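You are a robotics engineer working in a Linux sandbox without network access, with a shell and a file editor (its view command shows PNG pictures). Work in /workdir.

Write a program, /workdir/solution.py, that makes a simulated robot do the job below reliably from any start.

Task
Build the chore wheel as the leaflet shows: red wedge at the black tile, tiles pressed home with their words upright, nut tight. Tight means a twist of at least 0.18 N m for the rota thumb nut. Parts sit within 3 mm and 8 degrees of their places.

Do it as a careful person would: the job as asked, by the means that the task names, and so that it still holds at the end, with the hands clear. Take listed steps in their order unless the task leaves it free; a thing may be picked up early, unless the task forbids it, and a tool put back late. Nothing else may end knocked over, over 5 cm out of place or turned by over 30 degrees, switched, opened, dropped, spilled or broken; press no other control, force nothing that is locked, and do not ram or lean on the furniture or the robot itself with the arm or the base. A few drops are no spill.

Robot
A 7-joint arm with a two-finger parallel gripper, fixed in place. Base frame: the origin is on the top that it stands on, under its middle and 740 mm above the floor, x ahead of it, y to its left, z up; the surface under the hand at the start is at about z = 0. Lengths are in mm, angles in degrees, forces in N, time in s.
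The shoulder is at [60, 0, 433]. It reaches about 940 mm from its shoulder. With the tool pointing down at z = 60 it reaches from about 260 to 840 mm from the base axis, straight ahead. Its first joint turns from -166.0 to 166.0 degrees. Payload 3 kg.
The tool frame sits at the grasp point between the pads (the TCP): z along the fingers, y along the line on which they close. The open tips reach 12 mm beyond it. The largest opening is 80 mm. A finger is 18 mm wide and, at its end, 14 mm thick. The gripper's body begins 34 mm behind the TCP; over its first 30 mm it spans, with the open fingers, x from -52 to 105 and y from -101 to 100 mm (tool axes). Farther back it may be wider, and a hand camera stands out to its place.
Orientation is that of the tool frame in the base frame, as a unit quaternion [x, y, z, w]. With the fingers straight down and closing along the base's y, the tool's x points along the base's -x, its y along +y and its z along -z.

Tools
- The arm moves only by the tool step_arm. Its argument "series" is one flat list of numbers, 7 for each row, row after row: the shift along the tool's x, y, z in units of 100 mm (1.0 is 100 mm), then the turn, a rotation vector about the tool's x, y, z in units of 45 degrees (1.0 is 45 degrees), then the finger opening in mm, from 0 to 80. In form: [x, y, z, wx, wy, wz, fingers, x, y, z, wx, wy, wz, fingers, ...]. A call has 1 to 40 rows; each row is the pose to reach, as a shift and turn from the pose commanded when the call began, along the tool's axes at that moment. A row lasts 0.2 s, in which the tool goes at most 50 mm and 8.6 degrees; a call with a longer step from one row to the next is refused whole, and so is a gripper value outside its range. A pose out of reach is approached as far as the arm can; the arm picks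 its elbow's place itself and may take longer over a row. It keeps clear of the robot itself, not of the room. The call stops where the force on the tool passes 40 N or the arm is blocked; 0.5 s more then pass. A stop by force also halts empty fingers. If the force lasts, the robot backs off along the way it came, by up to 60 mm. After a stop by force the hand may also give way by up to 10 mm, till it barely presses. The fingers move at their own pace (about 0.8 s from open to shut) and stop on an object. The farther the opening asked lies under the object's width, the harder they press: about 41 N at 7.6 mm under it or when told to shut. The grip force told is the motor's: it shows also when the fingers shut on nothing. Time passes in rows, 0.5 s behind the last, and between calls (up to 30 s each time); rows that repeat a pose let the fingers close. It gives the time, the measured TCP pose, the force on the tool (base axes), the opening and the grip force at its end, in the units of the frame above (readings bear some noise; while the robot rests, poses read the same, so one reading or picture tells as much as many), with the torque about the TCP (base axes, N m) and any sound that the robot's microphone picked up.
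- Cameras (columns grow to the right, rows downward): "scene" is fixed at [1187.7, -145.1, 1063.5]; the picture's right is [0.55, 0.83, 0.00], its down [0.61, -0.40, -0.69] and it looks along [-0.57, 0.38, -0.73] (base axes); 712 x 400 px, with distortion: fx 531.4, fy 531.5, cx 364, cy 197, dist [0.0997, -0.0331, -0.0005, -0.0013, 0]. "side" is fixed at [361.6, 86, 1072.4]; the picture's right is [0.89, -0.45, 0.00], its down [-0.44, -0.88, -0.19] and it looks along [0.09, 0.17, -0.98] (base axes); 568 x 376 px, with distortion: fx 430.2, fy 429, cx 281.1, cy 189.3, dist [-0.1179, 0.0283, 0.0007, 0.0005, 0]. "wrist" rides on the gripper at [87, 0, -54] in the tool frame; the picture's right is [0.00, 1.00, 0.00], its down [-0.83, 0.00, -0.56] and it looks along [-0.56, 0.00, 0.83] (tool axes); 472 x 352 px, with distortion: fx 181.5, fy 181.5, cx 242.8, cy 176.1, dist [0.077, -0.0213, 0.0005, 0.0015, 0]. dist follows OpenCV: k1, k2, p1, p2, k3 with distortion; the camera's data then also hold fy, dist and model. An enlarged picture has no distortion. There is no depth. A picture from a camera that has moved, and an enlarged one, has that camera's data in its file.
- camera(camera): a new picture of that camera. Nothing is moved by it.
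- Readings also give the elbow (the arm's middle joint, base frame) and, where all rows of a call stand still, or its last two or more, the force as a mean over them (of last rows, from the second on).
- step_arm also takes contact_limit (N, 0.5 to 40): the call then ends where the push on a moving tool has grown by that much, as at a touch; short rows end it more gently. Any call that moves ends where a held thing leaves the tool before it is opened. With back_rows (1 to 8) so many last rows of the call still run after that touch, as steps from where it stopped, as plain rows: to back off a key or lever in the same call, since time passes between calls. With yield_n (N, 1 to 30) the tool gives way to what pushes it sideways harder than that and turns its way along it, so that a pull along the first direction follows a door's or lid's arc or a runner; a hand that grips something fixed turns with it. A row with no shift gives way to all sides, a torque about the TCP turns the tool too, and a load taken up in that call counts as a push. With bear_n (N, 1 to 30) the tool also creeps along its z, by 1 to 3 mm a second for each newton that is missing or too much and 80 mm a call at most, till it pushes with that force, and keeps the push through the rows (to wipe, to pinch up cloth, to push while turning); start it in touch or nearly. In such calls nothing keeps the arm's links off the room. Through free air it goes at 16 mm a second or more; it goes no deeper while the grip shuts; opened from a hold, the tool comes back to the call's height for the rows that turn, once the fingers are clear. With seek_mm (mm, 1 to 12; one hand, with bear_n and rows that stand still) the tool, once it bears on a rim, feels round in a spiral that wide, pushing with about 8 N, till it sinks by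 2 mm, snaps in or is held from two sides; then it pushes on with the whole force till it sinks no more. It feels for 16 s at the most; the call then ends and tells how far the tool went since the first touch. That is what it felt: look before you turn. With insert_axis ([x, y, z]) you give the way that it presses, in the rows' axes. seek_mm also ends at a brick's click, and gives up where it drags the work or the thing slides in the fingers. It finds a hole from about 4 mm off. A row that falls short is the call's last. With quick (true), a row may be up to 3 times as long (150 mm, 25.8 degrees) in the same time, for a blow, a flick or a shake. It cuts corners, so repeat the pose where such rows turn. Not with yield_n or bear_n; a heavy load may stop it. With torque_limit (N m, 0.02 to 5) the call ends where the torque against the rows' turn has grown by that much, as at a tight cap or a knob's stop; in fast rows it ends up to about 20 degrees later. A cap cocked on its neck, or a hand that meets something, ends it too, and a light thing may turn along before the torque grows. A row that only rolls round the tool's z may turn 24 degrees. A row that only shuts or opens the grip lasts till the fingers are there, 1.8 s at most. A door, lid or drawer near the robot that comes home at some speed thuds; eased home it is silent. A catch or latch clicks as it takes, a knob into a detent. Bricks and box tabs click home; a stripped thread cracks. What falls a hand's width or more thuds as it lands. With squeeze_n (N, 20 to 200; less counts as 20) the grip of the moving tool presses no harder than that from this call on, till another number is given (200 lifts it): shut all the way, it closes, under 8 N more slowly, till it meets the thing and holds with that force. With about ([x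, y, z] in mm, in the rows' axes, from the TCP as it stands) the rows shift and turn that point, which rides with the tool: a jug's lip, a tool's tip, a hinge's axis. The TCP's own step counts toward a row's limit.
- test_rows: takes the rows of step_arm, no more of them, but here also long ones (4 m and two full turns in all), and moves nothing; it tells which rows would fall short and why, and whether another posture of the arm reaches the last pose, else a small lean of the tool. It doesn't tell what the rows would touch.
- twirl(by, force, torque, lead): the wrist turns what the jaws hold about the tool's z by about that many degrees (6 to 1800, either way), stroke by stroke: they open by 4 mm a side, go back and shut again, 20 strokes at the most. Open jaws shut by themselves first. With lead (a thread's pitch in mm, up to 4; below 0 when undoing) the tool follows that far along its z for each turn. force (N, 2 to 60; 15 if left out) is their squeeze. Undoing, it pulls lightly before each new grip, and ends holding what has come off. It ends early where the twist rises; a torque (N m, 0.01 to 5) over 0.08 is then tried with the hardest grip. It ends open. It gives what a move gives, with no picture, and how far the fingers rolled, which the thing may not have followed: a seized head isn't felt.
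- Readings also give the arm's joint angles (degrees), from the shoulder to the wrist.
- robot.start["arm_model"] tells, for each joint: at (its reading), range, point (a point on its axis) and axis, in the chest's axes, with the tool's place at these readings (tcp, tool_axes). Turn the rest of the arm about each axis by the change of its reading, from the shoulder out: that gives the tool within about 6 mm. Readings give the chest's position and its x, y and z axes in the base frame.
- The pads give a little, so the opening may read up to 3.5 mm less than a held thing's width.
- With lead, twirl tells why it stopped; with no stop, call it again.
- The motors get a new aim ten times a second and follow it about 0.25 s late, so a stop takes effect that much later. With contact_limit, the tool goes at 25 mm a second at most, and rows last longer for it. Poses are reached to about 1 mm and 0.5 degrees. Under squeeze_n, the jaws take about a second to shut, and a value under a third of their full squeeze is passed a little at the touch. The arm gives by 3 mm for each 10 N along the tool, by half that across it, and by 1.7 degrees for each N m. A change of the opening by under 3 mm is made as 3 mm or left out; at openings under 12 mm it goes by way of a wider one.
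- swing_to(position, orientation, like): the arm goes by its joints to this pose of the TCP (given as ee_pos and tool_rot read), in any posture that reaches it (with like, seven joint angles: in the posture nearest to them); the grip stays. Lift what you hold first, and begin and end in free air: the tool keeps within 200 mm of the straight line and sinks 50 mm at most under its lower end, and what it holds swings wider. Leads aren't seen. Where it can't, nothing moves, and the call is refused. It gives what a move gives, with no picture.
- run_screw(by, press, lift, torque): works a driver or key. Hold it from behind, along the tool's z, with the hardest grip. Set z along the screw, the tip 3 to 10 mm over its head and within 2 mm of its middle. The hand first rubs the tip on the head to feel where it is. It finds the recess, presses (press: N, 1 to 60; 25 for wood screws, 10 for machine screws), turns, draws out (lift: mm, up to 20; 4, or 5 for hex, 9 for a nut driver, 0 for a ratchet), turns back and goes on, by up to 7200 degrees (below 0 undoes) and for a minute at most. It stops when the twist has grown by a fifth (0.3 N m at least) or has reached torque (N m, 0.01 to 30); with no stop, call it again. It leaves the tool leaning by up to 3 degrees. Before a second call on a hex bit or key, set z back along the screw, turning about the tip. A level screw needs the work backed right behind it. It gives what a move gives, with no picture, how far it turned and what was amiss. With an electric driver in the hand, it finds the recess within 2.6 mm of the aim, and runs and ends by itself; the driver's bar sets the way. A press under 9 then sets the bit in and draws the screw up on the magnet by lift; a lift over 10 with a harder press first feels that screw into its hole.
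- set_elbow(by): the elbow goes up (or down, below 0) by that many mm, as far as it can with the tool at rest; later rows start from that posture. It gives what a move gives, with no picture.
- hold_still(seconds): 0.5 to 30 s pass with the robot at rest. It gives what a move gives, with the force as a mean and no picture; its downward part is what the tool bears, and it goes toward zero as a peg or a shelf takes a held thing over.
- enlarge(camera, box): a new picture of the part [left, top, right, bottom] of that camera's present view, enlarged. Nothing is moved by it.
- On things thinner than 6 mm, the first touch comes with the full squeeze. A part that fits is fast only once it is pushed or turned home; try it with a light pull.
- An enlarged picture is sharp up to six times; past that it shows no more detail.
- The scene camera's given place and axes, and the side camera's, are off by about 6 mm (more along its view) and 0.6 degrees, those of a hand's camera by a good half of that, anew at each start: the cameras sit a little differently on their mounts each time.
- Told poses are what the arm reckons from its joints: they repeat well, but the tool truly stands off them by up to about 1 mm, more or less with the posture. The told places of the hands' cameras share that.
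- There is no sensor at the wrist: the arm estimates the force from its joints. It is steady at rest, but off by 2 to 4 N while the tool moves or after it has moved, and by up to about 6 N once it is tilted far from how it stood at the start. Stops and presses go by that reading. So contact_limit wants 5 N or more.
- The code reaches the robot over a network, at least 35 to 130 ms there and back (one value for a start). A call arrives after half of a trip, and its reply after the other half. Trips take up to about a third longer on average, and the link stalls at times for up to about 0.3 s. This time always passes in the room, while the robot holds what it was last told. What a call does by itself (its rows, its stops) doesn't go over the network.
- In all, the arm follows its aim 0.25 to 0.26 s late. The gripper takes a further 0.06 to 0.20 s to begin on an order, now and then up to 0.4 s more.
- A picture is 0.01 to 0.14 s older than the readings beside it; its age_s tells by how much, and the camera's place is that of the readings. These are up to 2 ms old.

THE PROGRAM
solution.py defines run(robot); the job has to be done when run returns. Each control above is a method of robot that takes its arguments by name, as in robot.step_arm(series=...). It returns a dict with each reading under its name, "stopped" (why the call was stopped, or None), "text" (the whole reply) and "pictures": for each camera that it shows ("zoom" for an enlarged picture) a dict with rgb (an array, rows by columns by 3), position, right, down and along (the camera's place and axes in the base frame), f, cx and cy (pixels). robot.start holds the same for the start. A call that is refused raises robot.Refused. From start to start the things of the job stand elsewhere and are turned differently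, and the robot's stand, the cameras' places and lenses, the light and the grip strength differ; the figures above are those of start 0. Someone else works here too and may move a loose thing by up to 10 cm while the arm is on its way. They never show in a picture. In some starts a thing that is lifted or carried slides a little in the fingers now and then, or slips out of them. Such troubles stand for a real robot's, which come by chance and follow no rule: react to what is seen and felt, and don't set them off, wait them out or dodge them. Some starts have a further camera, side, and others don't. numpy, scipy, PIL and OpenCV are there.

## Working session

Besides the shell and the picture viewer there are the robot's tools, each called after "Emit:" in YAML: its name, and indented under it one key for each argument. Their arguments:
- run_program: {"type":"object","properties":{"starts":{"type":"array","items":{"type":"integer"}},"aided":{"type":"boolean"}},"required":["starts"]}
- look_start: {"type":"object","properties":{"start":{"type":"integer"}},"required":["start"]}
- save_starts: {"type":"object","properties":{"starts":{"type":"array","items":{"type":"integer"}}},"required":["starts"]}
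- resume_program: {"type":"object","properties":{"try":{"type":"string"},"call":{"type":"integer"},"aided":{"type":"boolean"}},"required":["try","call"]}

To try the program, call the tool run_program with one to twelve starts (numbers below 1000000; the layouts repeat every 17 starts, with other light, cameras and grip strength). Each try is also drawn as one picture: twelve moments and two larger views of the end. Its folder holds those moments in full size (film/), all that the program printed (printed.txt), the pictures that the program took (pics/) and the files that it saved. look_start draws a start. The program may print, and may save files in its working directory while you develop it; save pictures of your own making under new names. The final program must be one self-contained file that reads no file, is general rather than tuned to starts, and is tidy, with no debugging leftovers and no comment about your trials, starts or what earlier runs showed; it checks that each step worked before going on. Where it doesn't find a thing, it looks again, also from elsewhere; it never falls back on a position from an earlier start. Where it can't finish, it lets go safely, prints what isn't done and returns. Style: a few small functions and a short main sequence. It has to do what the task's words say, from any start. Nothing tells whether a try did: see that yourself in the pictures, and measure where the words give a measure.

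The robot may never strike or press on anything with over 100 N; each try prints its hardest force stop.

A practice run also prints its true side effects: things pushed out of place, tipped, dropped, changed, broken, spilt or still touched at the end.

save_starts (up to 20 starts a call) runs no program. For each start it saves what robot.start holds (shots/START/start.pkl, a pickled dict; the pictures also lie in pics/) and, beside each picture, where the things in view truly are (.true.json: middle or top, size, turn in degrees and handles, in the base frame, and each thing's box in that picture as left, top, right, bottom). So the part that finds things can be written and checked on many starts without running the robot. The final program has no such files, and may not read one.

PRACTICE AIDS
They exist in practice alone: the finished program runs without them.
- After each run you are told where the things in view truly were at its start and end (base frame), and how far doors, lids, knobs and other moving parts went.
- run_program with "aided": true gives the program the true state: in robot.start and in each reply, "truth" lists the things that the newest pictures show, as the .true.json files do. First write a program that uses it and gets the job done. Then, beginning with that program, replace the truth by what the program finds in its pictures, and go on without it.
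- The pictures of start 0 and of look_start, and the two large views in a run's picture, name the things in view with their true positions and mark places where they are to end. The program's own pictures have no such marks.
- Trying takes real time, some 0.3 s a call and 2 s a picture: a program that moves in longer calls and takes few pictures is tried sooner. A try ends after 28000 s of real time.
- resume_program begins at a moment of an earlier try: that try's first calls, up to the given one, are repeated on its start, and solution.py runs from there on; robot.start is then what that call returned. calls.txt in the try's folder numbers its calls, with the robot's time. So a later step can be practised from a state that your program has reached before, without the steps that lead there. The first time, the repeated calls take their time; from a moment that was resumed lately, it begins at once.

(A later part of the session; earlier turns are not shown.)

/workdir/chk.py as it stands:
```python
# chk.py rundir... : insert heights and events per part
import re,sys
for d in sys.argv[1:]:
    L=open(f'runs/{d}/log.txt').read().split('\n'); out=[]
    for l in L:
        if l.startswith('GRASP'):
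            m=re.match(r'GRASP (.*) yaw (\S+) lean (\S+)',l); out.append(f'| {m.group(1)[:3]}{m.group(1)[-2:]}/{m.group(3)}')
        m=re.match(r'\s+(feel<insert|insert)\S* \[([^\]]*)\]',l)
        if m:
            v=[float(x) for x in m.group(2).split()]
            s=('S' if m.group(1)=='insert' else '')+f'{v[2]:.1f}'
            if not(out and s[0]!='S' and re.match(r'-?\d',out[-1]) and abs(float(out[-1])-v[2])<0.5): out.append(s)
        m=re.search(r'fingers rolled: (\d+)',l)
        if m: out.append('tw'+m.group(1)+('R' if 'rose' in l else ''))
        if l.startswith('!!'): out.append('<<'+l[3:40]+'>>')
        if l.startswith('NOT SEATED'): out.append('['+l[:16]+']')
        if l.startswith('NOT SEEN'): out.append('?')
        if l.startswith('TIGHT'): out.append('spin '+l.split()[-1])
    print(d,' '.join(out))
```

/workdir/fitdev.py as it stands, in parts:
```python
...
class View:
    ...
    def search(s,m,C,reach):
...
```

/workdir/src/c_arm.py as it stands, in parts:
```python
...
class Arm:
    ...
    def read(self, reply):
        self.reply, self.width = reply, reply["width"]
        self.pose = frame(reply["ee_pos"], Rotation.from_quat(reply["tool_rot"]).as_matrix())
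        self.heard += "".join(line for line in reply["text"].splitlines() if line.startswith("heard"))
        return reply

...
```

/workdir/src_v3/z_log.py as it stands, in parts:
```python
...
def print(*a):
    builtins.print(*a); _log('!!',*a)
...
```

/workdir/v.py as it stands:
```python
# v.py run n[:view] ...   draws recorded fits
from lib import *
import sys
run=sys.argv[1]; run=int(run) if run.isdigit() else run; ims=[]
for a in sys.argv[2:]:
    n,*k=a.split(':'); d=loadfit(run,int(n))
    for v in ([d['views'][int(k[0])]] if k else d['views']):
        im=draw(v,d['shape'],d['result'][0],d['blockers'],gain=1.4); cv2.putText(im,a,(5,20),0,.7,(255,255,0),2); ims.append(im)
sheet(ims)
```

```bash
cd /workdir && python3 chk.py 039_start60 039_start26 039_start30; cat part.sh; sh part.sh 039_start26 "GRASP red" 130 190
```

```text
039_start60 | purle/33 3.9 S-0.9 -0.9 | grele/0 5.7 5.2 S0.1 0.1 | blale/0 5.0 1.6 | spaer/47 49.2 S-0.3 -0.3 | dissc/0 39.6 0.1 | bluge/0 0.1 | yelge/0 0.3 | redge/0 0.5 | capap/47 | capap/0 0.1 | nutut/47 | nutut/0 7.0 tw1070 tw913 tw200R tw2R spin -0.4 <<The chore wheel is built and its nut >>
039_start26 | purle/33 1.0 | grele/0 5.8 5.0 S1.1 1.1 | blale/0 2.0 | spaer/47 11.5 0.0 | dissc/0 1.1 0.3 | bluge/0 0.3 | yelge/0 -0.2 | redge/0 0.5 | capap/47 | capap/0 1.9 S-1.8 -1.8 [NOT SEATED red w] ? ? ? ? | capap/0 [NOT SEATED red w] | redge/0 <<red wedge - the fingers missed it>> [NOT SEATED red w] ? ? | redge/0 <<red wedge - the fingers missed it>> [NOT SEATED red w] ? ? ? | redge/0 <<red wedge - the fingers missed it>> [NOT SEATED red w] | redge/20 <<red wedge - the fingers missed it>> [NOT SEATED red w] | redge/20 <<red wedge - the fingers missed it>> [NOT SEATED red w] | redge/20 <<red wedge - the fingers missed it>> [NOT SEATED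 red w] ? ? | redge/0 <<red wedge - the fingers missed it>> <<Not done (gave up): red wedge, cap, n>>
039_start30 | purle/20 <<purple tile - the fingers met somethi>> | purle/33 4.5 4.0 S-0.1 -0.1 | grele/0 4.8 2.0 | blale/0 1.4 | spaer/47 49.4 S-0.2 -0.2 | dissc/0 2.1 -0.6 | bluge/0 0.2 | yelge/0 0.2 | redge/0 0.1 | capap/40 | capap/0 19.4 1.5 S-1.1 -1.1 [NOT SEATED blue ] [NOT SEATED yello] | capap/0 [NOT SEATED yello] | yelge/0 0.3 [NOT SEATED blue ] <<cap - the arm fell short>> [NOT SEATED blue ] <<cap - the arm fell short>> [NOT SEATED blue ] [NOT SEATED blue ] <<blue wedge - the arm fell short>> <<cap - the arm fell short>> [NOT SEATED blue ] [NOT SEATED blue ] <<blue wedge - the arm fell short>> <<cap - the arm fell short>> [NOT SEATED blue ] <<Not done (the wedges do not stay in p>>
# part.sh rundir from-pattern [lines] [width]
sed -n "/$2/,\$p" runs/$1/log.txt | grep -v -E 'let_go|grip<|^    pick|feel<pick|see_board<|see_wheel<|find_board' | sed 's/<fit_in//; s/<bring//; s/stopped in row//; s/; the commanded pose is now the measured one//; s/array//; s/np.float[0-9]*//g' | cut -c1-${4:-150} | head -${3:-60}
GRASP red wedge yaw 90 lean 0 13 [525.57  26.3   28.65  85.66] t 388.8
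  [95] recognise<pick [-0.31  0.21  0.37  0.02 -0.01  0.04] 0.9
SEEN red wedge (([530.88, 233.1 ,   5.03]), (-4.3), (0.0), (1.0))
  [96] pick [ 0.04 -0.06  0.22  0.04  0.01 -0.05] 0.87
  [99] see_held [-0.38  0.54  0.01 -0.15 -0.18 -0.09] 0.7
  [100] see_held [-0.47  0.39  0.09 -0.3  -0.22 -0.3 ] 0.7
    go [-0.64  0.22  8.84  0.14 -0.29 -0.03] F [0.1, -0.7, -0.1] w 12.6 j [-10, -24, -12, -24] t 412.4 
    go [-0.9   0.32  9.54 -0.11  0.12  0.13] F [0.1, -2.0, -0.4] w 12.6 j [-10, -25, -11, -24] t 413.8 
    go [-0.1   0.61  9.44 -0.11  0.12  0.13] F [-0.3, -2.0, -0.4] w 12.6 j [-10, -25, -11, -24] t 415.1 
    feel<insert [-0.06  0.74  0.54 -0.02  0.03 -0.03] F [1.3, -0.2, 2.0] w 12.6 j [-10, -24, -13, -24] t 417.5  9: touch
    feel<insert [ 0.05  0.87  0.34 -0.19  0.03 -0.03] F [0.7, -0.4, 7.4] w 12.6 j [-10, -24, -13, -24] t 418.4 
  [103] see_held<insert [-0.01 -0.04 -0.   -0.12  0.22  0.18] 0.91
  [104] see_held<insert [-0.01 -0.01 -0.02 -0.09  0.29  0.24] 0.91
  [107] shows_seated<sits<is_home [-0.27  0.32  0.56  1.83 -0.35 -0.19] 0.85
SEATED red wedge spin -0.1 t 424.0
  [110] shows_seated<wedges_sit [-0.23  0.12  0.74 -0.4  -0.98 -0.06] 0.84
  [111] shows_seated<wedges_sit [ 0.32  0.04  0.54 -0.03  1.03 -0.02] 0.85
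  [112] shows_seated<wedges_sit [-0.21  0.29  0.64  1.7  -0.56 -0.44] 0.84
WEDGES True ['cap', 'nut']
GRASP cap yaw 90 lean 47 43 [268.71 117.54  34.86  89.53] t 424.0
  [113] recognise<pick [ 0.28  0.39  0.29 -0.01 -0.    0.08] 0.97
SEEN cap (([-63.98, 238.64,   4.39]), (-0.4), (0.0), (1.0))
  [114] pick [ 0.18  0.   -0.07 -0.02 -0.02  0.01] 0.94
    feel<put_down [100.68  55.63 -27.16   0.06  -0.04 -90.  ] F [0.3, -1.3, 4.6] w 42.3 j [-6, 28, 64, 6] t 449.2  14: touch
    feel<put_down [100.68  55.63 -27.16   0.06  -0.04 -90.  ] F [-0.1, -1.5, 5.0] w 42.3 j [-6, 28, 64, 6] t 450.4  3: touch
GRASP cap yaw 120 lean 0 43 [407.39  38.05  46.98  30.75] t 455.1
  [115] recognise<pick [-1.34  0.59 -1.31  0.04  0.02 -1.98] 0.85
SEEN cap (([381.38, 252.47,  17.17]), (-91.2), (0.0), (1.0))
  [116] pick [ 0.43 -0.29  1.08  0.09  0.03  0.66] 0.81
  [119] see_held [-0.06  0.28  0.13  0.02 -0.    0.01] 0.9
  [120] see_held [-0.08  0.28  0.15  0.02 -0.01 -0.  ] 0.9
    go [  0.14  -1.11  24.44   0.23  -0.11 -30.05] F [-0.3, 1.3, 1.7] w 42.3 j [-5, -9, -11, -42] t 475.3 
    go [  0.14  -1.11  24.44   0.23  -0.11 -30.05] F [-0.3, 1.2, 1.6] w 42.3 j [-5, -9, -11, -42] t 476.6 
    go [  0.14  -1.11  24.44   0.23  -0.11 -30.05] F [-0.3, 1.3, 1.6] w 42.3 j [-5, -9, -11, -42] t 477.9 
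    feel<insert [  0.23  -0.29   1.85   0.23  -0.11 -30.05] F [-1.2, 0.4, 3.8] w 42.3 j [-5, -8, -15, -42] t 482.4  19: touch
    feel<insert [  0.1   -0.25   1.84   0.28  -0.01 -30.05] F [-0.9, 0.6, 3.5] w 42.3 j [-5, -8, -15, -42] t 483.7  3: touch
  [123] see_held<insert [ 0.18 -0.01 -0.1  -0.02 -0.15 -0.12] 0.89
  [124] see_held<insert [ 0.2   0.   -0.12 -0.02 -0.15 -1.37] 0.89
    insert [  0.05   0.31  -1.75   0.5    0.41 -29.28] F [1.3, 0.9, -1.1] w 42.1 j [-4, -9, -15, -42] t 492.8 the tool went since the first touch: [-0.1, 0.5, -3.6] |  2: it sank and bears a
    feel<insert [  0.05   0.31  -1.75   0.5    0.41 -29.44] F [0.3, 0.5, -0.6] w 42.1 j [-4, -9, -15, -42] t 493.5 
  [125] see_held<insert [-0.1   0.08 -2.12  0.71  0.21 -0.02] 0.84
  [126] see_held<insert [ 0.1   0.12 -2.31  0.88  0.28 -0.23] 0.85
  [129] shows_seated<sits<is_home [ 0.61  0.24  0.8   0.2  -1.08  0.08] 0.87
SEATED cap spin 3.3 t 498.4
  [132] shows_seated<wedges_sit [-0.03  0.15  0.44  0.03 -1.08  0.52] 0.79
  [133] shows_seated<wedges_sit [-0.23  1.26  0.61 -0.46  1.27  0.3 ] 0.85
  [134] shows_seated<wedges_sit [ 0.57 -1.96 -2.38 -0.3   0.5   0.27] 0.47
  [137] shows_seated<sits<wedges_sit [ 0.41 -1.65 -2.68 -2.06  1.51  1.34] 0.39
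  [140] shows_seated<sits<wedges_sit [-0.58 -0.73 -3.55  1.55 -0.51 -1.68] 0.3
NOT SEATED red wedge spin 3.3 t 504.7
WEDGES False ['red wedge', 'nut']
OVERLOOK [281.78 194.24   0.  ] True t 510.3
  [141] recognise<survey<take_off [ 0.45 -1.53  0.68 -0.01  0.   -2.19] 0.45
  [142] recognise<survey<take_off [-0.9   0.34 12.37  6.96 -3.31 -2.83] 0.5
NOT SEEN red wedge [283.88 286.    18.  ]
  [143] recognise<survey<take_off [-0.27 -2.27  0.18  0.01  0.   -4.49] 0.39
  [144] recognise<survey<take_off [ 0.26 -2.43  0.43  2.65  3.82 -3.92] 0.41
NOT SEEN red wedge [292.43 210.23  18.  ]
  [145] recognise<survey<take_off [-0.16  0.73  1.   -0.01 -0.   -1.63] 0.5
  [146] recognise<survey<take_off [ 0.62  0.97  6.78 -0.98  0.91 -3.43] 0.6
NOT SEEN red wedge [284.4  283.05  38.  ]
  [147] recognise<survey<take_off [ 2.8   0.17 -0.94  0.   -0.   -1.3 ] 0.4
  [148] recognise<survey<take_off [ 2.42  0.34 -3.11  0.37 -2.45 -1.27] 0.4
NOT SEEN red wedge [292.69 207.24  38.  ]
  [151] shows_seated<sits<take_off [ 0.48  0.11  0.81  0.04 -0.37 -0.48] 0.81
SEATED cap spin 3.2 t 523.3
GRASP cap yaw 15 lean 0 43 [294.29  41.28  73.91  18.89] t 523.3
  [152] recognise<pick<take_off [ 0.25  0.76  0.43 -0.01 -0.09 -0.3 ] 0.77
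SEEN cap (([281.42, 194.86,  45.84]), (3.6), (0.2), (1.0))
  [153] pick<take_off [ 0.05 -0.02  0.22 -0.   -0.13 -0.  ] 0.77
    feel<put_down [106.42  99.63 -27.01   0.19  -0.14  26.93] F [-0.5, -0.7, 0.8] w 42.1 j [-14, 59, 11, -48] t 546.5  14: touch
    feel<put_down [106.03  99.39 -27.11   0.29  -0.01  26.93] F [-1.4, -2.4, 2.2] w 42.1 j [-14, 59, 11, -48] t 547.8  4: touch
  [156] shows_seated<sits<is_home [-0.77 -0.25  1.86 -0.53 -0.27  3.89] 0.26
  [159] shows_seated<sits<is_home [ 1.95 -0.18 -1.64  5.35  5.45 -1.87] 0.19
NOT SEATED red wedge spin 3.2 t 558.7
OVERLOOK [281.03 230.47   0.  ] True t 567.5
  [160] recognise<survey<find [ 0.54 -3.53  0.48  0.    0.    0.06] 0.31
  [161] recognise<survey<find [-0.37 -0.19 29.83 -5.65 -1.78  0.08] 0.71
SEEN red wedge (([290.26, 247.51,  47.89]), (-170.0), (5.9), (1.0))
GRASP red wedge yaw -90 lean 0 13 [337.24  46.67  71.76 100.17] t 567.5
  [162] recognise<pick [-0.07 -0.43 -0.37  0.06 -0.    1.17] 0.51
  [163] recognise<pick [ 0.7  -0.15  0.96  5.83  1.4  -0.  ] 0.72
SEEN red wedge (([290.02, 246.49,  48.83]), (-169.9), (0.4), (1.0))
  [164] pick [-0.1   0.04  0.    0.01 -0.01  0.11] 0.67
!! red wedge - the fingers missed it
    back_out<recover [290.2 247.1  72.8] F [-0.7, 0.2, 1.1] w 0.0 j [-2, 81, 1, -118] t 585.5 
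    unwind<recover [290.6 246.1 164.6] F [0.9, -0.3, 1.0] w 9.9 j [-19, 12, 9, -8] t 591.1 
OVERLOOK [281.73 194.49   0.  ] True t 595.8
BOARD [281.27 194.21   0.49] 0.6193283944103293 spin 3.3882364180789684
  [177] shows_seated<sits<is_home [ 1.56  0.39 -1.59  1.28 -1.12 -0.97] 0.2
  [180] shows_seated<sits<is_home [-0.29 -0.02 -0.25  2.72  0.79 -1.36] 0.24
NOT SEATED red wedge spin 3.4 t 614.1
OVERLOOK [290.02 246.49   0.  ] True t 620.8
  [181] recognise<survey<find [ 1.61  1.44  0.39 -0.   -0.   -6.32] 0.3
  [182] recognise<survey<find [-0.86 -1.72 29.39 -6.    2.61 -0.29] 0.54
NOT SEEN red wedge [282.81 278.73  18.  ]
  [183] recognise<survey<find [ 2.98 -1.21 -0.16 -0.   -0.    2.17] 0.25
  [184] recognise<survey<find [ 0.82  0.7  12.25  0.36 -1.47 -0.42] 0.29
NOT SEEN red wedge [303.11 203.41  18.  ]
  [185] recognise<survey<find [-0.05  0.59  1.22 -0.   -0.   -2.3 ] 0.45
  [186] recognise<survey<find [-1.36 -0.81 10.75  1.28  2.08 -0.2 ] 0.72
SEEN red wedge (([290.31, 246.13,  48.76]), (-170.2), (2.4), (1.0))
GRASP red wedge yaw -65 lean 0 13 [336.71  47.06  72.74 124.83] t 620.8
  [187] recognise<pick [ 0.78  0.27  0.8  -0.02 -0.04 -1.77] 0.69
SEEN red wedge (([289.54, 245.75,  49.54]), (-172.0), (2.4), (1.0))
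  [188] pick [ 0.03 -0.06 -0.19 -0.05 -0.1  -0.17] 0.65
!! red wedge - the fingers missed it
    back_out<recover [288.3 246.2  73.6] F [0.5, -1.3, 0.5] w 0.0 j [6, 32, -10, -100] t 640.9 
    unwind<recover [288.7 246.5 164.8] F [1.0, -0.1, 0.2] w 9.9 j [-18, 11, 9, -8] t 646.8 
OVERLOOK [281.37 194.2    0.  ] True t 651.4
BOARD [281.05 193.57   0.16] 0.6085095234712706 spin 3.492266304002748
  [201] shows_seated<sits<is_home [ 1.8  -0.4  -2.97  0.5   1.44 -1.42] 0.19
  [204] shows_seated<sits<is_home [-0.1  -0.54 -3.13  2.35 -0.64 -2.36] 0.2
NOT SEATED red wedge spin 3.5 t 669.3
OVERLOOK [289.54 245.75   0.  ] True t 676.1
  [205] recognise<survey<find [ 1.17  2.07  0.48  0.    0.   -6.32] 0.3
  [206] recognise<survey<find [ 0.   -0.08 26.9  -9.95  5.55 -1.16] 0.47
NOT SEEN red wedge [282.07 279.46  18.  ]
  [207] recognise<survey<find [-1.1   0.79  0.32 -0.   -0.   -2.18] 0.35
  [208] recognise<survey<find [-0.86  1.04  1.56 -5.06  0.6  -2.22] 0.36
NOT SEEN red wedge [282.04 199.25  18.  ]
  [209] recognise<survey<find [-0.13  0.6  -0.17  0.    0.   -2.75] 0.26
  [210] recognise<survey<find [-0.52  0.6  -1.42 -4.41 -5.07 -2.32] 0.29
NOT SEEN red wedge [309.67 203.59  18.  ]
  [211] recognise<survey<find [-0.51 -0.14  1.07 -0.   -0.   -2.33] 0.45
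  [212] recognise<survey<find [-1.85 -1.55 11.07  0.48  2.62 -0.21] 0.71
SEEN red wedge (([290.26, 246.35,  49.08]), (-170.2), (2.7), (1.0))
GRASP red wedge yaw -115 lean 0 13 [336.45  47.07  73.05  74.78] t 676.1
  [213] recognise<pick [ 0.61 -0.63 -0.86  0.01 -0.05 -2.16] 0.7
SEEN red wedge (([289.59, 246.86,  48.19]), (-172.4), (2.6), (1.0))
```

View /workdir/runs/039_start26/film.png

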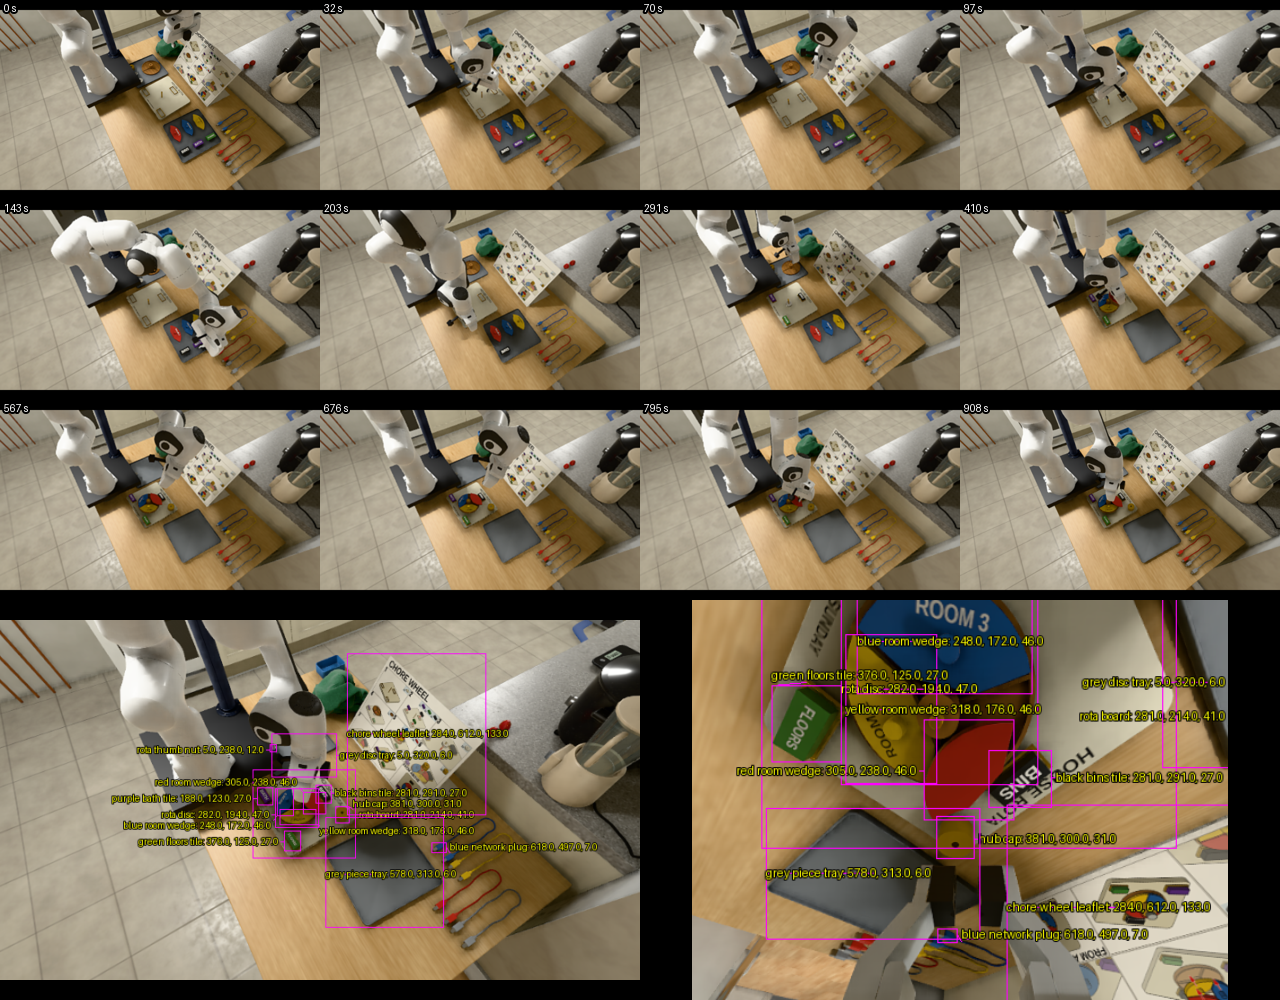

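```bash
cd /workdir && sh part.sh 039_start30 "GRASP cap yaw .* lean 0" 40 220; python3 v.py 039_start26 122:1 123 125 129:0
```

```text
GRASP cap yaw 120 lean 0 43 [409.4   35.97  46.8   36.82] t 579.6
  [131] recognise<pick [-1.63  0.86 -1.1   0.05  0.01 -1.39] 0.87
SEEN cap (([392.02, 242.24,  17.2 ]), (-84.6), (0.1), (1.0))
  [132] pick [ 0.13 -0.4   0.73  0.1   0.05  0.29] 0.87
  [135] see_held [ 0.31  0.49 -0.1   0.13 -0.37  0.06] 0.9
  [136] see_held [ 0.37  0.48 -0.15  0.13 -0.4   0.98] 0.91
    go [  0.4    0.17  24.66   0.53   0.13 -30.18] F [1.9, 2.0, 1.4] w 42.5 j [-22, -66, -10, -8] t 600.8 
    go [  0.4    0.17  24.66   0.53   0.13 -30.18] F [2.0, 2.1, 1.2] w 42.5 j [-22, -66, -10, -8] t 602.2 
    go [ -0.43  -0.6   24.07  -0.04   0.1  -29.86] F [3.3, 2.8, 0.8] w 42.5 j [-21, -66, -9, -8] t 603.6 
    feel<insert [  0.33  -0.91  19.36  -0.04   0.1  -29.86] F [0.9, 1.7, -0.1] w 42.5 j [-23, -66, -10, -7] t 605.5  7: touch
    feel<insert [ -0.8    0.55   1.47  -0.04   0.1  -29.86] F [0.2, 2.9, 0.8] w 42.2 j [-28, -61, -16, -8] t 609.5  16: touch
    feel<insert [ -0.62   0.43   1.27  -0.04   0.1  -29.86] F [-0.2, 1.7, 1.7] w 42.2 j [-28, -61, -16, -8] t 610.9  3: touch
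  [139] see_held<insert [ 0.67  0.05 -0.45  0.02 -3.    0.02] 0.91
  [140] see_held<insert [ 0.78  0.03 -0.51  0.01 -3.25  0.45] 0.93
    insert [ -0.79   0.4   -1.09   2.92   0.27 -30.35] F [0.8, 3.6, 3.0] w 42.0 j [-30, -58, -18, -10] t 622.7 the tool went since the first touch: [-0.3, -0.7, -2.9] |  2: it sank and bears again, or is held from two si
    feel<insert [ -0.8    0.32  -1.08   2.76   0.24 -30.35] F [1.7, 5.4, 2.0] w 42.0 j [-30, -58, -18, -10] t 623.5 
  [141] see_held<insert [-1.46 -0.09 -1.67 -0.78  2.25 -0.16] 0.89
  [142] see_held<insert [-1.49 -0.09 -1.7  -0.86  2.51 -1.2 ] 0.9
  [145] shows_seated<sits<is_home [-0.22 -0.45  0.51  0.86  0.61  0.85] 0.91
SEATED cap spin -2.1 t 628.5
  [148] shows_seated<wedges_sit [-4.46  3.68  3.86  5.89  0.37 -0.14] 0.8
  [151] shows_seated<sits<wedges_sit [-4.42  3.64  3.78  6.28  0.14 -0.24] 0.82
  [154] shows_seated<sits<wedges_sit [ 0.19  1.76 -2.57 -1.47 -2.36  1.49] 0.47
NOT SEATED blue wedge spin -1.5 t 635.3
  [155] shows_seated<wedges_sit [ 1.31  1.95 -0.63  3.64  1.19 -2.04] 0.35
  [158] shows_seated<sits<wedges_sit [ 1.57  0.17  0.39  1.97  1.06 -3.19] 0.31
  [161] shows_seated<sits<wedges_sit [ 0.06 -0.17 -0.32  1.26 -0.16 -1.14] 0.34
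NOT SEATED yellow wedge spin -2.2 t 645.2
  [162] shows_seated<wedges_sit [-0.52  1.8  -0.02  0.78 -0.37  0.04] 0.89
WEDGES False ['blue wedge', 'yellow wedge', 'nut']
OVERLOOK [297.44 174.18   0.  ] True t 651.4
  [163] recognise<survey<take_off [-0.1  -3.31  0.14  0.02  0.01 -1.34] 0.46
  [164] recognise<survey<take_off [-0.12 -4.6  18.83  5.32  0.86 -1.61] 0.77
SEEN blue wedge (([269.17, 148.58,  36.88]), (123.3), (5.4), (1.0))
  [167] shows_seated<sits<take_off [-0.31 -0.75  0.64  0.69  1.3  -0.43] 0.88
SEATED cap spin -1.9 t 663.7
GRASP cap yaw 45 lean 0 43 [295.24  36.36  73.94  49.62] t 663.7
  [168] recognise<pick<take_off [ 0.08 -0.98  0.48  0.03  0.04 -0.33] 0.85
SEEN cap (([297.95, 174.07,  45.93]), (4.3), (0.1), (1.0))
  [169] pick<take_off [-0.08  0.03  0.05  0.09  0.15  0.02] 0.81
```

View /tmp/m.jpg

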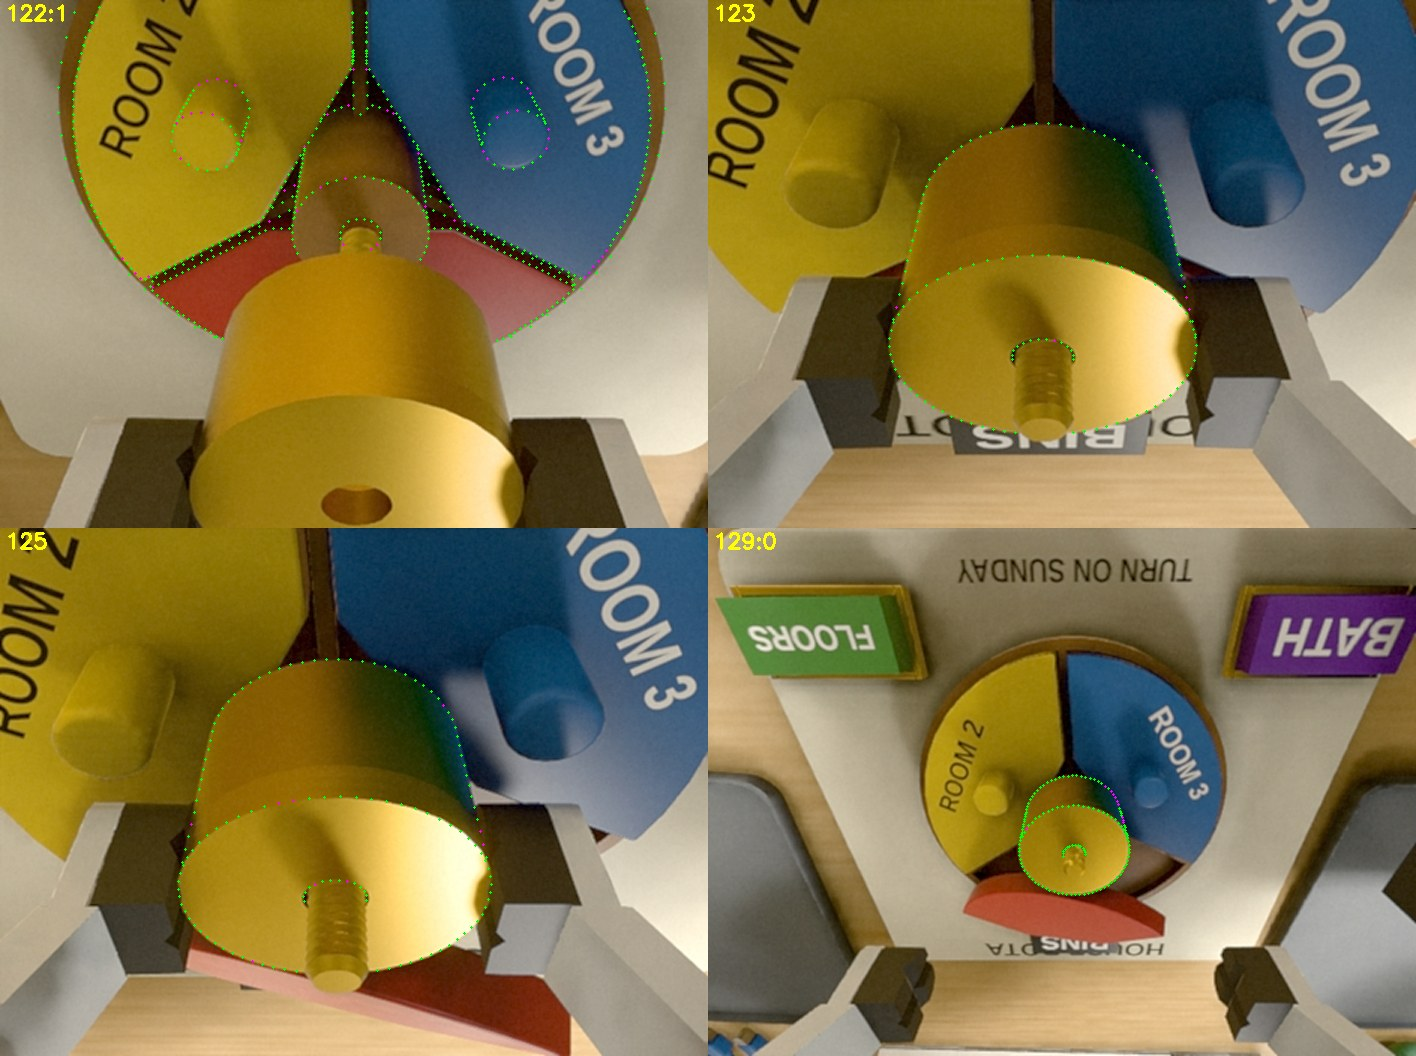

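```bash
cd /workdir && python3 chk.py $(ls runs | grep -E '^03[4-9]') | grep -o -E '(capap/0 [^|]*|(blu|yel|red)ge/[0-9]+ [^|]*)' | cut -c1-60 | sort | uniq -c | sort -k2 | awk '{$1=$1}1' | tr '\n' ';'; echo; sh part.sh 039_start30 "blue wedge - the arm fell" 5 200; grep -n "out of reach" runs/039_start30/log.txt | cut -c1-260 | head -12; grep -n -B6 "purple tile - the fingers met" runs/039_start30/log.txt | cut -c1-230
```

```text
5 bluge/0;1 bluge/0 -0.1;1 bluge/0 0.1;1 bluge/0 0.2;1 bluge/0 0.3;1 bluge/0 0.4;1 bluge/0 0.7;1 bluge/0 3.8 S-1.0 -1.0;1 bluge/0 4.7 1.0;1 bluge/0 S-1.5;2 capap/0;1 capap/0 0.1;1 capap/0 0.3;1 capap/0 0.4;1 capap/0 1.3 S-0.3 -0.3;1 capap/0 1.9 S-1.8 -1.8 [NOT SEATED red w] ? ? ? ?;1 capap/0 10.5 2.9 1.3 S0.2 -0.0;1 capap/0 19.4 1.5 S-1.1 -1.1 [NOT SEATED blue ] [NOT SEATED y;1 capap/0 19.8 1.3 S0.1 -0.0;1 capap/0 <<cap - it slipped out of the fingers>> [NOT SEATED;1 capap/0 S0.6;1 capap/0 [NOT SEATED red w];2 capap/0 [NOT SEATED yello];4 redge/0;1 redge/0 -0.3;1 redge/0 0.0 <<cap - there is no way to take hold of>>;2 redge/0 0.1;1 redge/0 0.3 <<cap - there is no way to take hold of>>;2 redge/0 0.5;1 redge/0 0.6;3 redge/0 <<cap - there is no way to take hold of>>;1 redge/0 <<red wedge - the fingers missed it>> <<Not done (ga;3 redge/0 <<red wedge - the fingers missed it>> [NOT SEATED re;3 redge/20 <<red wedge - the fingers missed it>> [NOT SEATED r;5 yelge/0;1 yelge/0 -0.1;1 yelge/0 -0.2;1 yelge/0 0.0;3 yelge/0 0.2;1 yelge/0 0.3;1 yelge/0 0.3 [NOT SEATED blue ] <<cap - the arm fell short>>;1 yelge/0 4.4 3.9 S-1.0 -1.0;1 yelge/0 S-0.6;1 yelge/0 S-1.6;1 yelge/0 S2.9 S4.4 S2.9 <<yellow wedge - it does not go in>>;
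!! blue wedge - the arm fell short
    back_out<recover [331.6 193.6 264.9] F [-2.1, 1.7, -0.2] w 79.7 j [-117, 46, 42, -167] t 861.0 
    go<unwind [331.6 193.6 264.9] F [-2.1, 1.7, -0.4] w 79.7 j [-117, 46, 42, -167] t 861.8 out of reach, approached as far as the arm can: row 1 (row 1: the arm would meet the robot's body; short by 
    unwind<recover [331.7 193.  220.1] F [1.2, 1.8, 2.5] w 79.7 j [26, 12, 21, -9] t 868.2 
OVERLOOK [297.67 174.54   0.  ] True t 872.4
448:    go<travel [335.9 196.7 274.3] F [0.0, 2.1, 0.1] w 79.7 j [-120, 44, 43, -166] t 768.6 out of reach, approached as far as the arm can: row 8 (row 8: the arm would meet the robot's body; short by 28.0 mm and 0.0 degrees)
449:    go<travel [335.9 196.3 275.1] F [-0.7, 2.0, -0.2] w 79.7 j [-120, 44, 44, -166] t 769.4 out of reach, approached as far as the arm can: row 1 (row 1: the arm would meet the robot's body; short by 28.0 mm and 2.0 degrees)
450:    go<travel [336.8 196.7 276.3] F [0.6, 2.7, 0.4] w 79.7 j [-120, 44, 44, -165] t 770.1 out of reach, approached as far as the arm can: row 1 (row 1: the arm would meet the robot's body; short by 16.0 mm and 3.0 degrees)
453:    go<unwind [336.8 196.7 276.2] F [0.7, 2.7, 0.4] w 79.7 j [-120, 44, 44, -166] t 772.1 out of reach, approached as far as the arm can: row 1 (row 1: the arm would meet the robot's body; short by 10.0 mm and 0.0 degrees)
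497:    go<travel [332.9 193.7 266.3] F [-0.4, 1.3, 0.5] w 79.7 j [-118, 46, 42, -167] t 817.0 out of reach, approached as far as the arm can: row 7 (row 7: the arm would meet the robot's body; short by 7.0 mm and 0.0 degrees)
498:    go<travel [333.9 194.9 267.8] F [-0.3, 2.9, 1.0] w 79.7 j [-118, 46, 42, -167] t 817.8 out of reach, approached as far as the arm can: row 1 (row 1: the arm would meet the robot's body; short by 37.0 mm and 2.0 degrees)
499:    go<travel [333.8 194.8 267.7] F [-0.2, 3.1, 1.0] w 79.7 j [-118, 46, 42, -167] t 818.6 out of reach, approached as far as the arm can: row 1 (row 1: the arm would meet the robot's body; short by 19.0 mm and 3.0 degrees)
502:    go<unwind [333.8 194.8 267.7] F [-0.3, 3.1, 0.9] w 79.7 j [-118, 46, 42, -167] t 820.6 out of reach, approached as far as the arm can: row 1 (row 1: the arm would meet the robot's body; short by 10.0 mm and 0.0 degrees)
540:    go<travel [331.5 193.6 264.2] F [-1.5, 1.2, -0.3] w 79.7 j [-117, 46, 42, -167] t 858.2 out of reach, approached as far as the arm can: row 7 (row 7: the arm would meet the robot's body; short by 10.0 mm and 0.0 degrees)
541:    go<travel [331.6 193.6 264.9] F [-2.2, 1.6, -0.3] w 79.7 j [-117, 46, 42, -167] t 859.0 out of reach, approached as far as the arm can: row 1 (row 1: the arm would meet the robot's body; short by 37.0 mm and 2.0 degrees)
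542:    go<travel [331.6 193.6 264.9] F [-2.0, 1.7, -0.5] w 79.7 j [-117, 46, 42, -167] t 859.8 out of reach, approached as far as the arm can: row 1 (row 1: the arm would meet the robot's body; short by 19.0 mm and 4.0 degrees)
545:    go<unwind [331.6 193.6 264.9] F [-2.1, 1.7, -0.4] w 79.7 j [-117, 46, 42, -167] t 861.8 out of reach, approached as far as the arm can: row 1 (row 1: the arm would meet the robot's body; short by 10.0 mm and 0.0 degrees)
39-GRASP purple tile yaw 0 lean 20 24 [667.61  28.73  27.81  90.44] t 121.3
40-  [16] recognise<pick [-0.28 -0.42  0.78 -0.   -0.05  0.05] 0.95
41-SEEN purple tile (array([645.88, 320.63,   4.97]), np.float64(90.5), np.float64(0.1), np.float32(0.82))
42-    feel<pick [646.3 324.   37.3] F [1.3, 1.5, 1.3] w 35.5 j [-12, -7, 49, -50] t 141.2 stopped in row 7: touch
43-    feel<pick [646.5 323.6  37.3] F [1.3, 1.1, 1.1] w 35.5 j [-12, -7, 49, -50] t 142.3 stopped in row 2: touch
44-    pick [646.5 323.6  37.3] F [1.4, 1.4, 0.7] w 35.5 j [-12, -7, 49, -50] t 143.4 
45:!! purple tile - the fingers met something
```

```bash
cd /workdir && sed -n 45,62p runs/039_start30/log.txt | grep -E "SEEN|GRASP|OVERL" | cut -c1-160; sed -n '425,560p' runs/039_start30/log.txt | grep -v -E 'see_board<|see_wheel<|find_board<' | cut -c1-150
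```

```text
OVERLOOK [297.59 174.75   0.  ] True t 154.7
OVERLOOK [645.88 320.63   0.  ] True t 161.7
SEEN purple tile (array([619.74, 336.08,   4.09]), np.float64(85.2), np.float64(0.1), np.float32(0.85))
SEEN green tile (array([645.24, 406.55,   4.41]), np.float64(90.4), np.float64(0.0), np.float32(0.86))
SEEN blue wedge (array([535.29, 315.88,   3.9 ]), np.float64(0.3), np.float64(0.0), np.float32(1.0))
SEEN black tile (array([646.36, 234.02,   3.54]), np.float64(90.4), np.float64(0.0), np.float32(0.87))
GRASP purple tile yaw 0 lean 33 24 [652.91  30.98  28.17  85.22] t 161.7
SEEN purple tile (array([619.9 , 336.49,   5.21]), np.float64(85.0), np.float64(0.1), np.float32(0.82))
  [202] shows_seated<wedges_sit [ 0.25  0.53  1.52  0.55 -1.37 -0.01] 0.8
  [203] shows_seated<wedges_sit [-4.05  3.18  2.8   4.84  2.11 -1.76] 0.81
  [206] shows_seated<sits<wedges_sit [-3.96  3.44  2.61  5.22  2.23 -1.75] 0.8
  [209] shows_seated<sits<wedges_sit [-4.43  3.05  2.83  5.33  2.36 -1.89] 0.79
NOT SEATED blue wedge spin -1.3 t 761.3
  [210] shows_seated<wedges_sit [-0.13 -0.08  0.36 -0.37  0.42 -0.36] 0.89
WEDGES False ['blue wedge', 'cap', 'nut']
  [213] shows_seated<sits<is_home [-0.77 -0.32 -0.64 -4.91 -1.64  3.02] 0.52
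SEATED blue wedge spin -1.2 t 761.3
  [216] shows_seated<wedges_sit [-0.7   1.47 -0.03  0.66  0.12  0.76] 0.73
  [217] shows_seated<wedges_sit [-0.18 -0.37  0.93 -0.31 -0.3  -0.03] 0.9
  [218] shows_seated<wedges_sit [-1.05 -0.32 -0.63 -4.84 -1.34  3.63] 0.5
WEDGES True ['cap', 'nut']
    go<travel [335.9 196.7 274.3] F [0.0, 2.1, 0.1] w 79.7 j [-120, 44, 43, -166] t 768.6 out of reach, approached as far as the arm can: row 8 (row 8
    go<travel [335.9 196.3 275.1] F [-0.7, 2.0, -0.2] w 79.7 j [-120, 44, 44, -166] t 769.4 out of reach, approached as far as the arm can: row 1 (row
    go<travel [336.8 196.7 276.3] F [0.6, 2.7, 0.4] w 79.7 j [-120, 44, 44, -165] t 770.1 out of reach, approached as far as the arm can: row 1 (row 1
!! cap - the arm fell short
    back_out<recover [336.8 196.7 276.2] F [0.5, 2.7, 0.4] w 79.7 j [-120, 44, 44, -166] t 771.3 
    go<unwind [336.8 196.7 276.2] F [0.7, 2.7, 0.4] w 79.7 j [-120, 44, 44, -166] t 772.1 out of reach, approached as far as the arm can: row 1 (row 1
    unwind<recover [336.6 196.9 219.7] F [-0.5, 2.3, 0.7] w 79.7 j [21, 8, 21, -6] t 777.3 
OVERLOOK [297.37 174.8    0.  ] True t 781.4
BOARD [297.66 174.09   0.64] 6.3648433967270925 spin -0.8657396307876946
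  [231] shows_seated<wedges_sit [-0.51  1.06  2.39  0.41  0.62  0.5 ] 0.72
  [234] shows_seated<sits<wedges_sit [ 2.12 -0.42  5.85 -1.56 -2.    0.45] 0.74
  [237] shows_seated<sits<wedges_sit [-0.57  1.66  1.17  1.   -0.35  0.32] 0.72
SEATED red wedge spin -1.3 t 800.9
  [238] shows_seated<wedges_sit [ 0.02 -0.94  1.16  0.76 -0.88 -0.42] 0.93
  [239] shows_seated<wedges_sit [-3.81  2.94  5.7   5.46  2.06 -1.26] 0.85
  [242] shows_seated<sits<wedges_sit [-3.63  2.43  3.68 -0.89  6.23 -1.31] 0.78
  [245] shows_seated<sits<wedges_sit [-2.51  2.87  2.46  2.16  2.68  0.37] 0.49
NOT SEATED blue wedge spin -1.3 t 810.1
WEDGES False ['blue wedge', 'cap', 'nut']
  [248] shows_seated<sits<is_home [-0.88 -0.21 -0.61 -4.81 -1.5   2.81] 0.52
SEATED blue wedge spin -1.2 t 810.1
  [251] shows_seated<wedges_sit [-0.61  1.42  0.19  0.87 -0.13  0.71] 0.72
  [252] shows_seated<wedges_sit [-0.2  -0.4   0.94 -0.45 -0.27 -0.03] 0.91
  [253] shows_seated<wedges_sit [-1.14 -0.55 -0.36 -5.1  -1.52  3.27] 0.52
WEDGES True ['cap', 'nut']
    go<travel [332.9 193.7 266.3] F [-0.4, 1.3, 0.5] w 79.7 j [-118, 46, 42, -167] t 817.0 out of reach, approached as far as the arm can: row 7 (row 
    go<travel [333.9 194.9 267.8] F [-0.3, 2.9, 1.0] w 79.7 j [-118, 46, 42, -167] t 817.8 out of reach, approached as far as the arm can: row 1 (row 
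    go<travel [333.8 194.8 267.7] F [-0.2, 3.1, 1.0] w 79.7 j [-118, 46, 42, -167] t 818.6 out of reach, approached as far as the arm can: row 1 (row 
!! cap - the arm fell short
    back_out<recover [333.8 194.8 267.7] F [-0.4, 3.0, 1.1] w 79.7 j [-118, 46, 42, -167] t 819.8 
    go<unwind [333.8 194.8 267.7] F [-0.3, 3.1, 0.9] w 79.7 j [-118, 46, 42, -167] t 820.6 out of reach, approached as far as the arm can: row 1 (row 
    unwind<recover [333.7 194.4 220.3] F [-1.3, 0.7, 2.0] w 79.7 j [24, 10, 21, -7] t 826.0 
OVERLOOK [297.73 175.02   0.  ] True t 830.1
BOARD [298.05 173.49   0.63] 6.409279064026634 spin -0.8988124845327834
  [266] shows_seated<wedges_sit [-0.51  1.11  2.23 -0.19  0.81  0.62] 0.73
  [269] shows_seated<sits<wedges_sit [-0.49  1.59  0.8   2.   -0.27  0.65] 0.73
SEATED red wedge spin -1.4 t 842.0
  [270] shows_seated<wedges_sit [ 0.75  0.01  1.51  1.11 -0.82 -0.25] 0.93
  [271] shows_seated<wedges_sit [-3.31  2.95  9.86  6.11 -1.88 -0.05] 0.75
  [274] shows_seated<sits<wedges_sit [-4.49  3.07  3.6   5.37  2.83 -1.67] 0.82
  [277] shows_seated<sits<wedges_sit [-4.42  2.97  2.94  5.63  2.58 -1.29] 0.79
NOT SEATED blue wedge spin -1.6 t 846.9
WEDGES False ['blue wedge', 'cap', 'nut']
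  [280] shows_seated<sits<is_home [-4.42  3.29  4.42  5.28  0.08 -0.08] 0.81
  [283] shows_seated<sits<is_home [-4.56  2.95  3.46  5.26  2.89 -1.41] 0.8
NOT SEATED blue wedge spin -1.2 t 852.8
    go<travel [331.5 193.6 264.2] F [-1.5, 1.2, -0.3] w 79.7 j [-117, 46, 42, -167] t 858.2 out of reach, approached as far as the arm can: row 7 (row
    go<travel [331.6 193.6 264.9] F [-2.2, 1.6, -0.3] w 79.7 j [-117, 46, 42, -167] t 859.0 out of reach, approached as far as the arm can: row 1 (row
    go<travel [331.6 193.6 264.9] F [-2.0, 1.7, -0.5] w 79.7 j [-117, 46, 42, -167] t 859.8 out of reach, approached as far as the arm can: row 1 (row
!! blue wedge - the arm fell short
    back_out<recover [331.6 193.6 264.9] F [-2.1, 1.7, -0.2] w 79.7 j [-117, 46, 42, -167] t 861.0 
    go<unwind [331.6 193.6 264.9] F [-2.1, 1.7, -0.4] w 79.7 j [-117, 46, 42, -167] t 861.8 out of reach, approached as far as the arm can: row 1 (row
    unwind<recover [331.7 193.  220.1] F [1.2, 1.8, 2.5] w 79.7 j [26, 12, 21, -9] t 868.2 
OVERLOOK [297.67 174.54   0.  ] True t 872.4
BOARD [297.87 173.92   0.54] 6.364135005248614 spin -0.992186439386566
```

```bash
cd /workdir && python3 - <<'EOF'
import re,glob,numpy as np
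from collections import defaultdict
D=defaultdict(list)
for d in sorted(glob.glob('runs/03[489]_*')):
    L=open(d+'/log.txt').read().split('\n')
    for i,l in enumerate(L):
        if l.startswith('SEATED'):
            m=re.search(r'shows_seated\S* \[([^\]]*)\] (\S+)',L[i-1])
            v=np.array([float(x) for x in m.group(1).split()]); kind=l.split(' spin')[0].split()[-1]
            second='shows_seated' in L[i-3]+L[i-4] and 'sits' in L[i-3]+L[i-4]
            D[kind].append((float(m.group(2)),np.linalg.norm(v[:2]),v[2],np.linalg.norm(v[3:5]),abs(v[5]),second,d[-11:]))
        m=re.search(r'shows_seated<wedges_sit \[([^\]]*)\] (\S+)',l)
        if m and 'sits' not in L[i+3] and 'see_board' not in L[i+1]:
            v=np.array([float(x) for x in m.group(1).split()]);D['ws'].append((float(m.group(2)),np.linalg.norm(v[:2]),v[2],np.linalg.norm(v[3:5]),abs(v[5]),0,d[-11:]))
for k,v in D.items():
    a=np.array([x[:6] for x in v],float)
    print(k,len(a),'support',np.sort(a[:,0])[:8].round(2),'xy',np.sort(a[:,1])[-4:].round(1),'z',np.sort(a[:,2])[[0,1,-2,-1]].round(1),'tilt',np.sort(a[:,3])[-6:].round(1),'second',int(a[:,5].sum()))
for d in sorted(glob.glob('runs/03[489]_*')):
    L=open(d+'/log.txt').read().split('\n'); out=[]; j=None
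    for l in L:
        m=re.search(r' j \[([^\]]*)\]',l)
        if m: j=[int(x) for x in m.group(1).split(',')]
        if l.startswith('GRASP') and j: out.append(f'{j[0]}/{j[3]}')
        if 'no way' in l: out.append(f'NOWAY{j}')
    print(d[-11:],' '.join(out[:16]))
EOF
```

```text
tile 42 support [0.82 0.83 0.84 0.85 0.87 0.87 0.87 0.87] xy [1.1 1.1 1.2 1.3] z [-0.9 -0.8  1.8  2. ] tilt [1.7 1.7 1.7 1.8 1.8 1.9] second 1
spacer 14 support [0.95 0.96 0.97 0.97 0.97 0.97 0.97 0.97] xy [0.5 0.6 0.6 0.7] z [-0.8 -0.6 -0.1  0.2] tilt [1.3 1.3 1.4 1.5 1.9 2.3] second 0
disc 14 support [0.73 0.73 0.74 0.74 0.76 0.78 0.79 0.79] xy [0.4 0.5 0.5 0.6] z [-0.3 -0.3  0.   0.3] tilt [0.1 0.1 0.2 0.3 0.3 0.4] second 0
wedge 66 support [0.51 0.51 0.52 0.52 0.52 0.53 0.54 0.61] xy [1.8 1.8 1.9 2.1] z [-1.5 -0.9  2.   2.1] tilt [4.8 4.8 5.  5.  5.1 5.2] second 17
ws 159 support [0.5  0.51 0.52 0.52 0.66 0.67 0.69 0.7 ] xy [1.6 1.6 1.7 1.9] z [-1.2 -0.9  1.9  2.1] tilt [2.6 3.5 3.6 5.  5.2 5.3] second 0
cap 20 support [0.72 0.75 0.79 0.8  0.81 0.82 0.82 0.83] xy [0.8 1.  1.4 1.9] z [-0.7 -0.2  0.8  0.8] tilt [1.5 1.7 1.9 2.  2.3 5.8] second 0
nut 20 support [0.68 0.69 0.69 0.7  0.7  0.7  0.7  0.7 ] xy [1.8 1.8 1.9 1.9] z [-0.6 -0.3  2.1  2.2] tilt [5.1 5.3 5.3 5.5 5.5 5.7] second 6
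034_start52 125/-13 132/-113 134/-81 134/-7 122/-65 126/-195 116/16 NOWAY[118, 85, 44, -93] -8/-5 -38/-133 -43/-44 -44/26 -26/-76 -34/3 -25/-3 8/-44
034_start54 135/-13 131/-116 131/-83 130/-10 135/-53 127/-196 117/14 NOWAY[119, 85, 43, -96] -7/-5 -10/2 -13/11
034_start56 134/-104 122/-87 133/-83 133/-4 134/-92 140/-191 119/20 124/-95 2/0 -24/-72 -36/7
034_start57 132/-42 132/-112 133/-80 136/-6 122/-60 128/-190 116/20 NOWAY[120, 85, 42, -89] -9/-5 -32/-6 -32/4
034_start58 136/-116 123/-90 131/-88 125/-11 136/-98 139/-194 118/11 125/-98 130/-22 136/-50 134/-157 127/-86 136/-92 134/-1
034_start59 38/48 31/-15 35/6 35/35 28/-5 45/-108 7/83 28/-3 28/18 24/30 -3/0 -4/-2 -4/-2 4/3 4/3
038_start60 NOWAY[-3, 3, 6, -2] -1/0 -1/-1 -1/-1
038_start61 138/-118 124/-91 132/-89 124/-21 -12/-7 -7/-67 4/-150 -26/26 -7/-58 -27/-2 -14/-74 -33/-5
038_start62 29/22 31/-60 28/-4 28/32 25/-12 42/-112 6/78 26/-9 20/31 14/19 15/28
038_start64 126/-20 134/-120 135/-90 135/-11 134/10 121/-203 116/9 NOWAY[118, 89, 45, -101] -8/-5 25/29 23/-12 21/25
038_start65 -4/-3 2/-53 -2/-1 -3/-31 9/-26 3/19 11/-31 30/-124 -6/59 12/-26 5/25 -4/-3 -21/-67 -33/10 -3/-2
038_start69 125/-14 133/-113 132/-83 133/-7 131/-91 127/-194 117/13 NOWAY[119, 86, 45, -89] -8/-6 -3/3 -19/11 -4/-47 -25/7
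039_start26 -6/-2 -8/-9 0/-68 1/-32 -11/0 -8/-35 -5/-84 10/39 -4/-24 -7/8 -2/-41 -25/-38 -19/-8 -18/-8 -18/-9 -16/-8
039_start30 0/0 -2/-1 4/-1 -1/-56 -1/-19 4/6 -3/-8 25/-104 1/57 6/-7 18/19 -3/-18 -16/-33
039_start60 -2/-1 -8/-8 -1/-66 -1/-34 -14/-2 -6/-39 0/-1 8/38 -6/-26 -9/8 -3/-47 -28/-1
```

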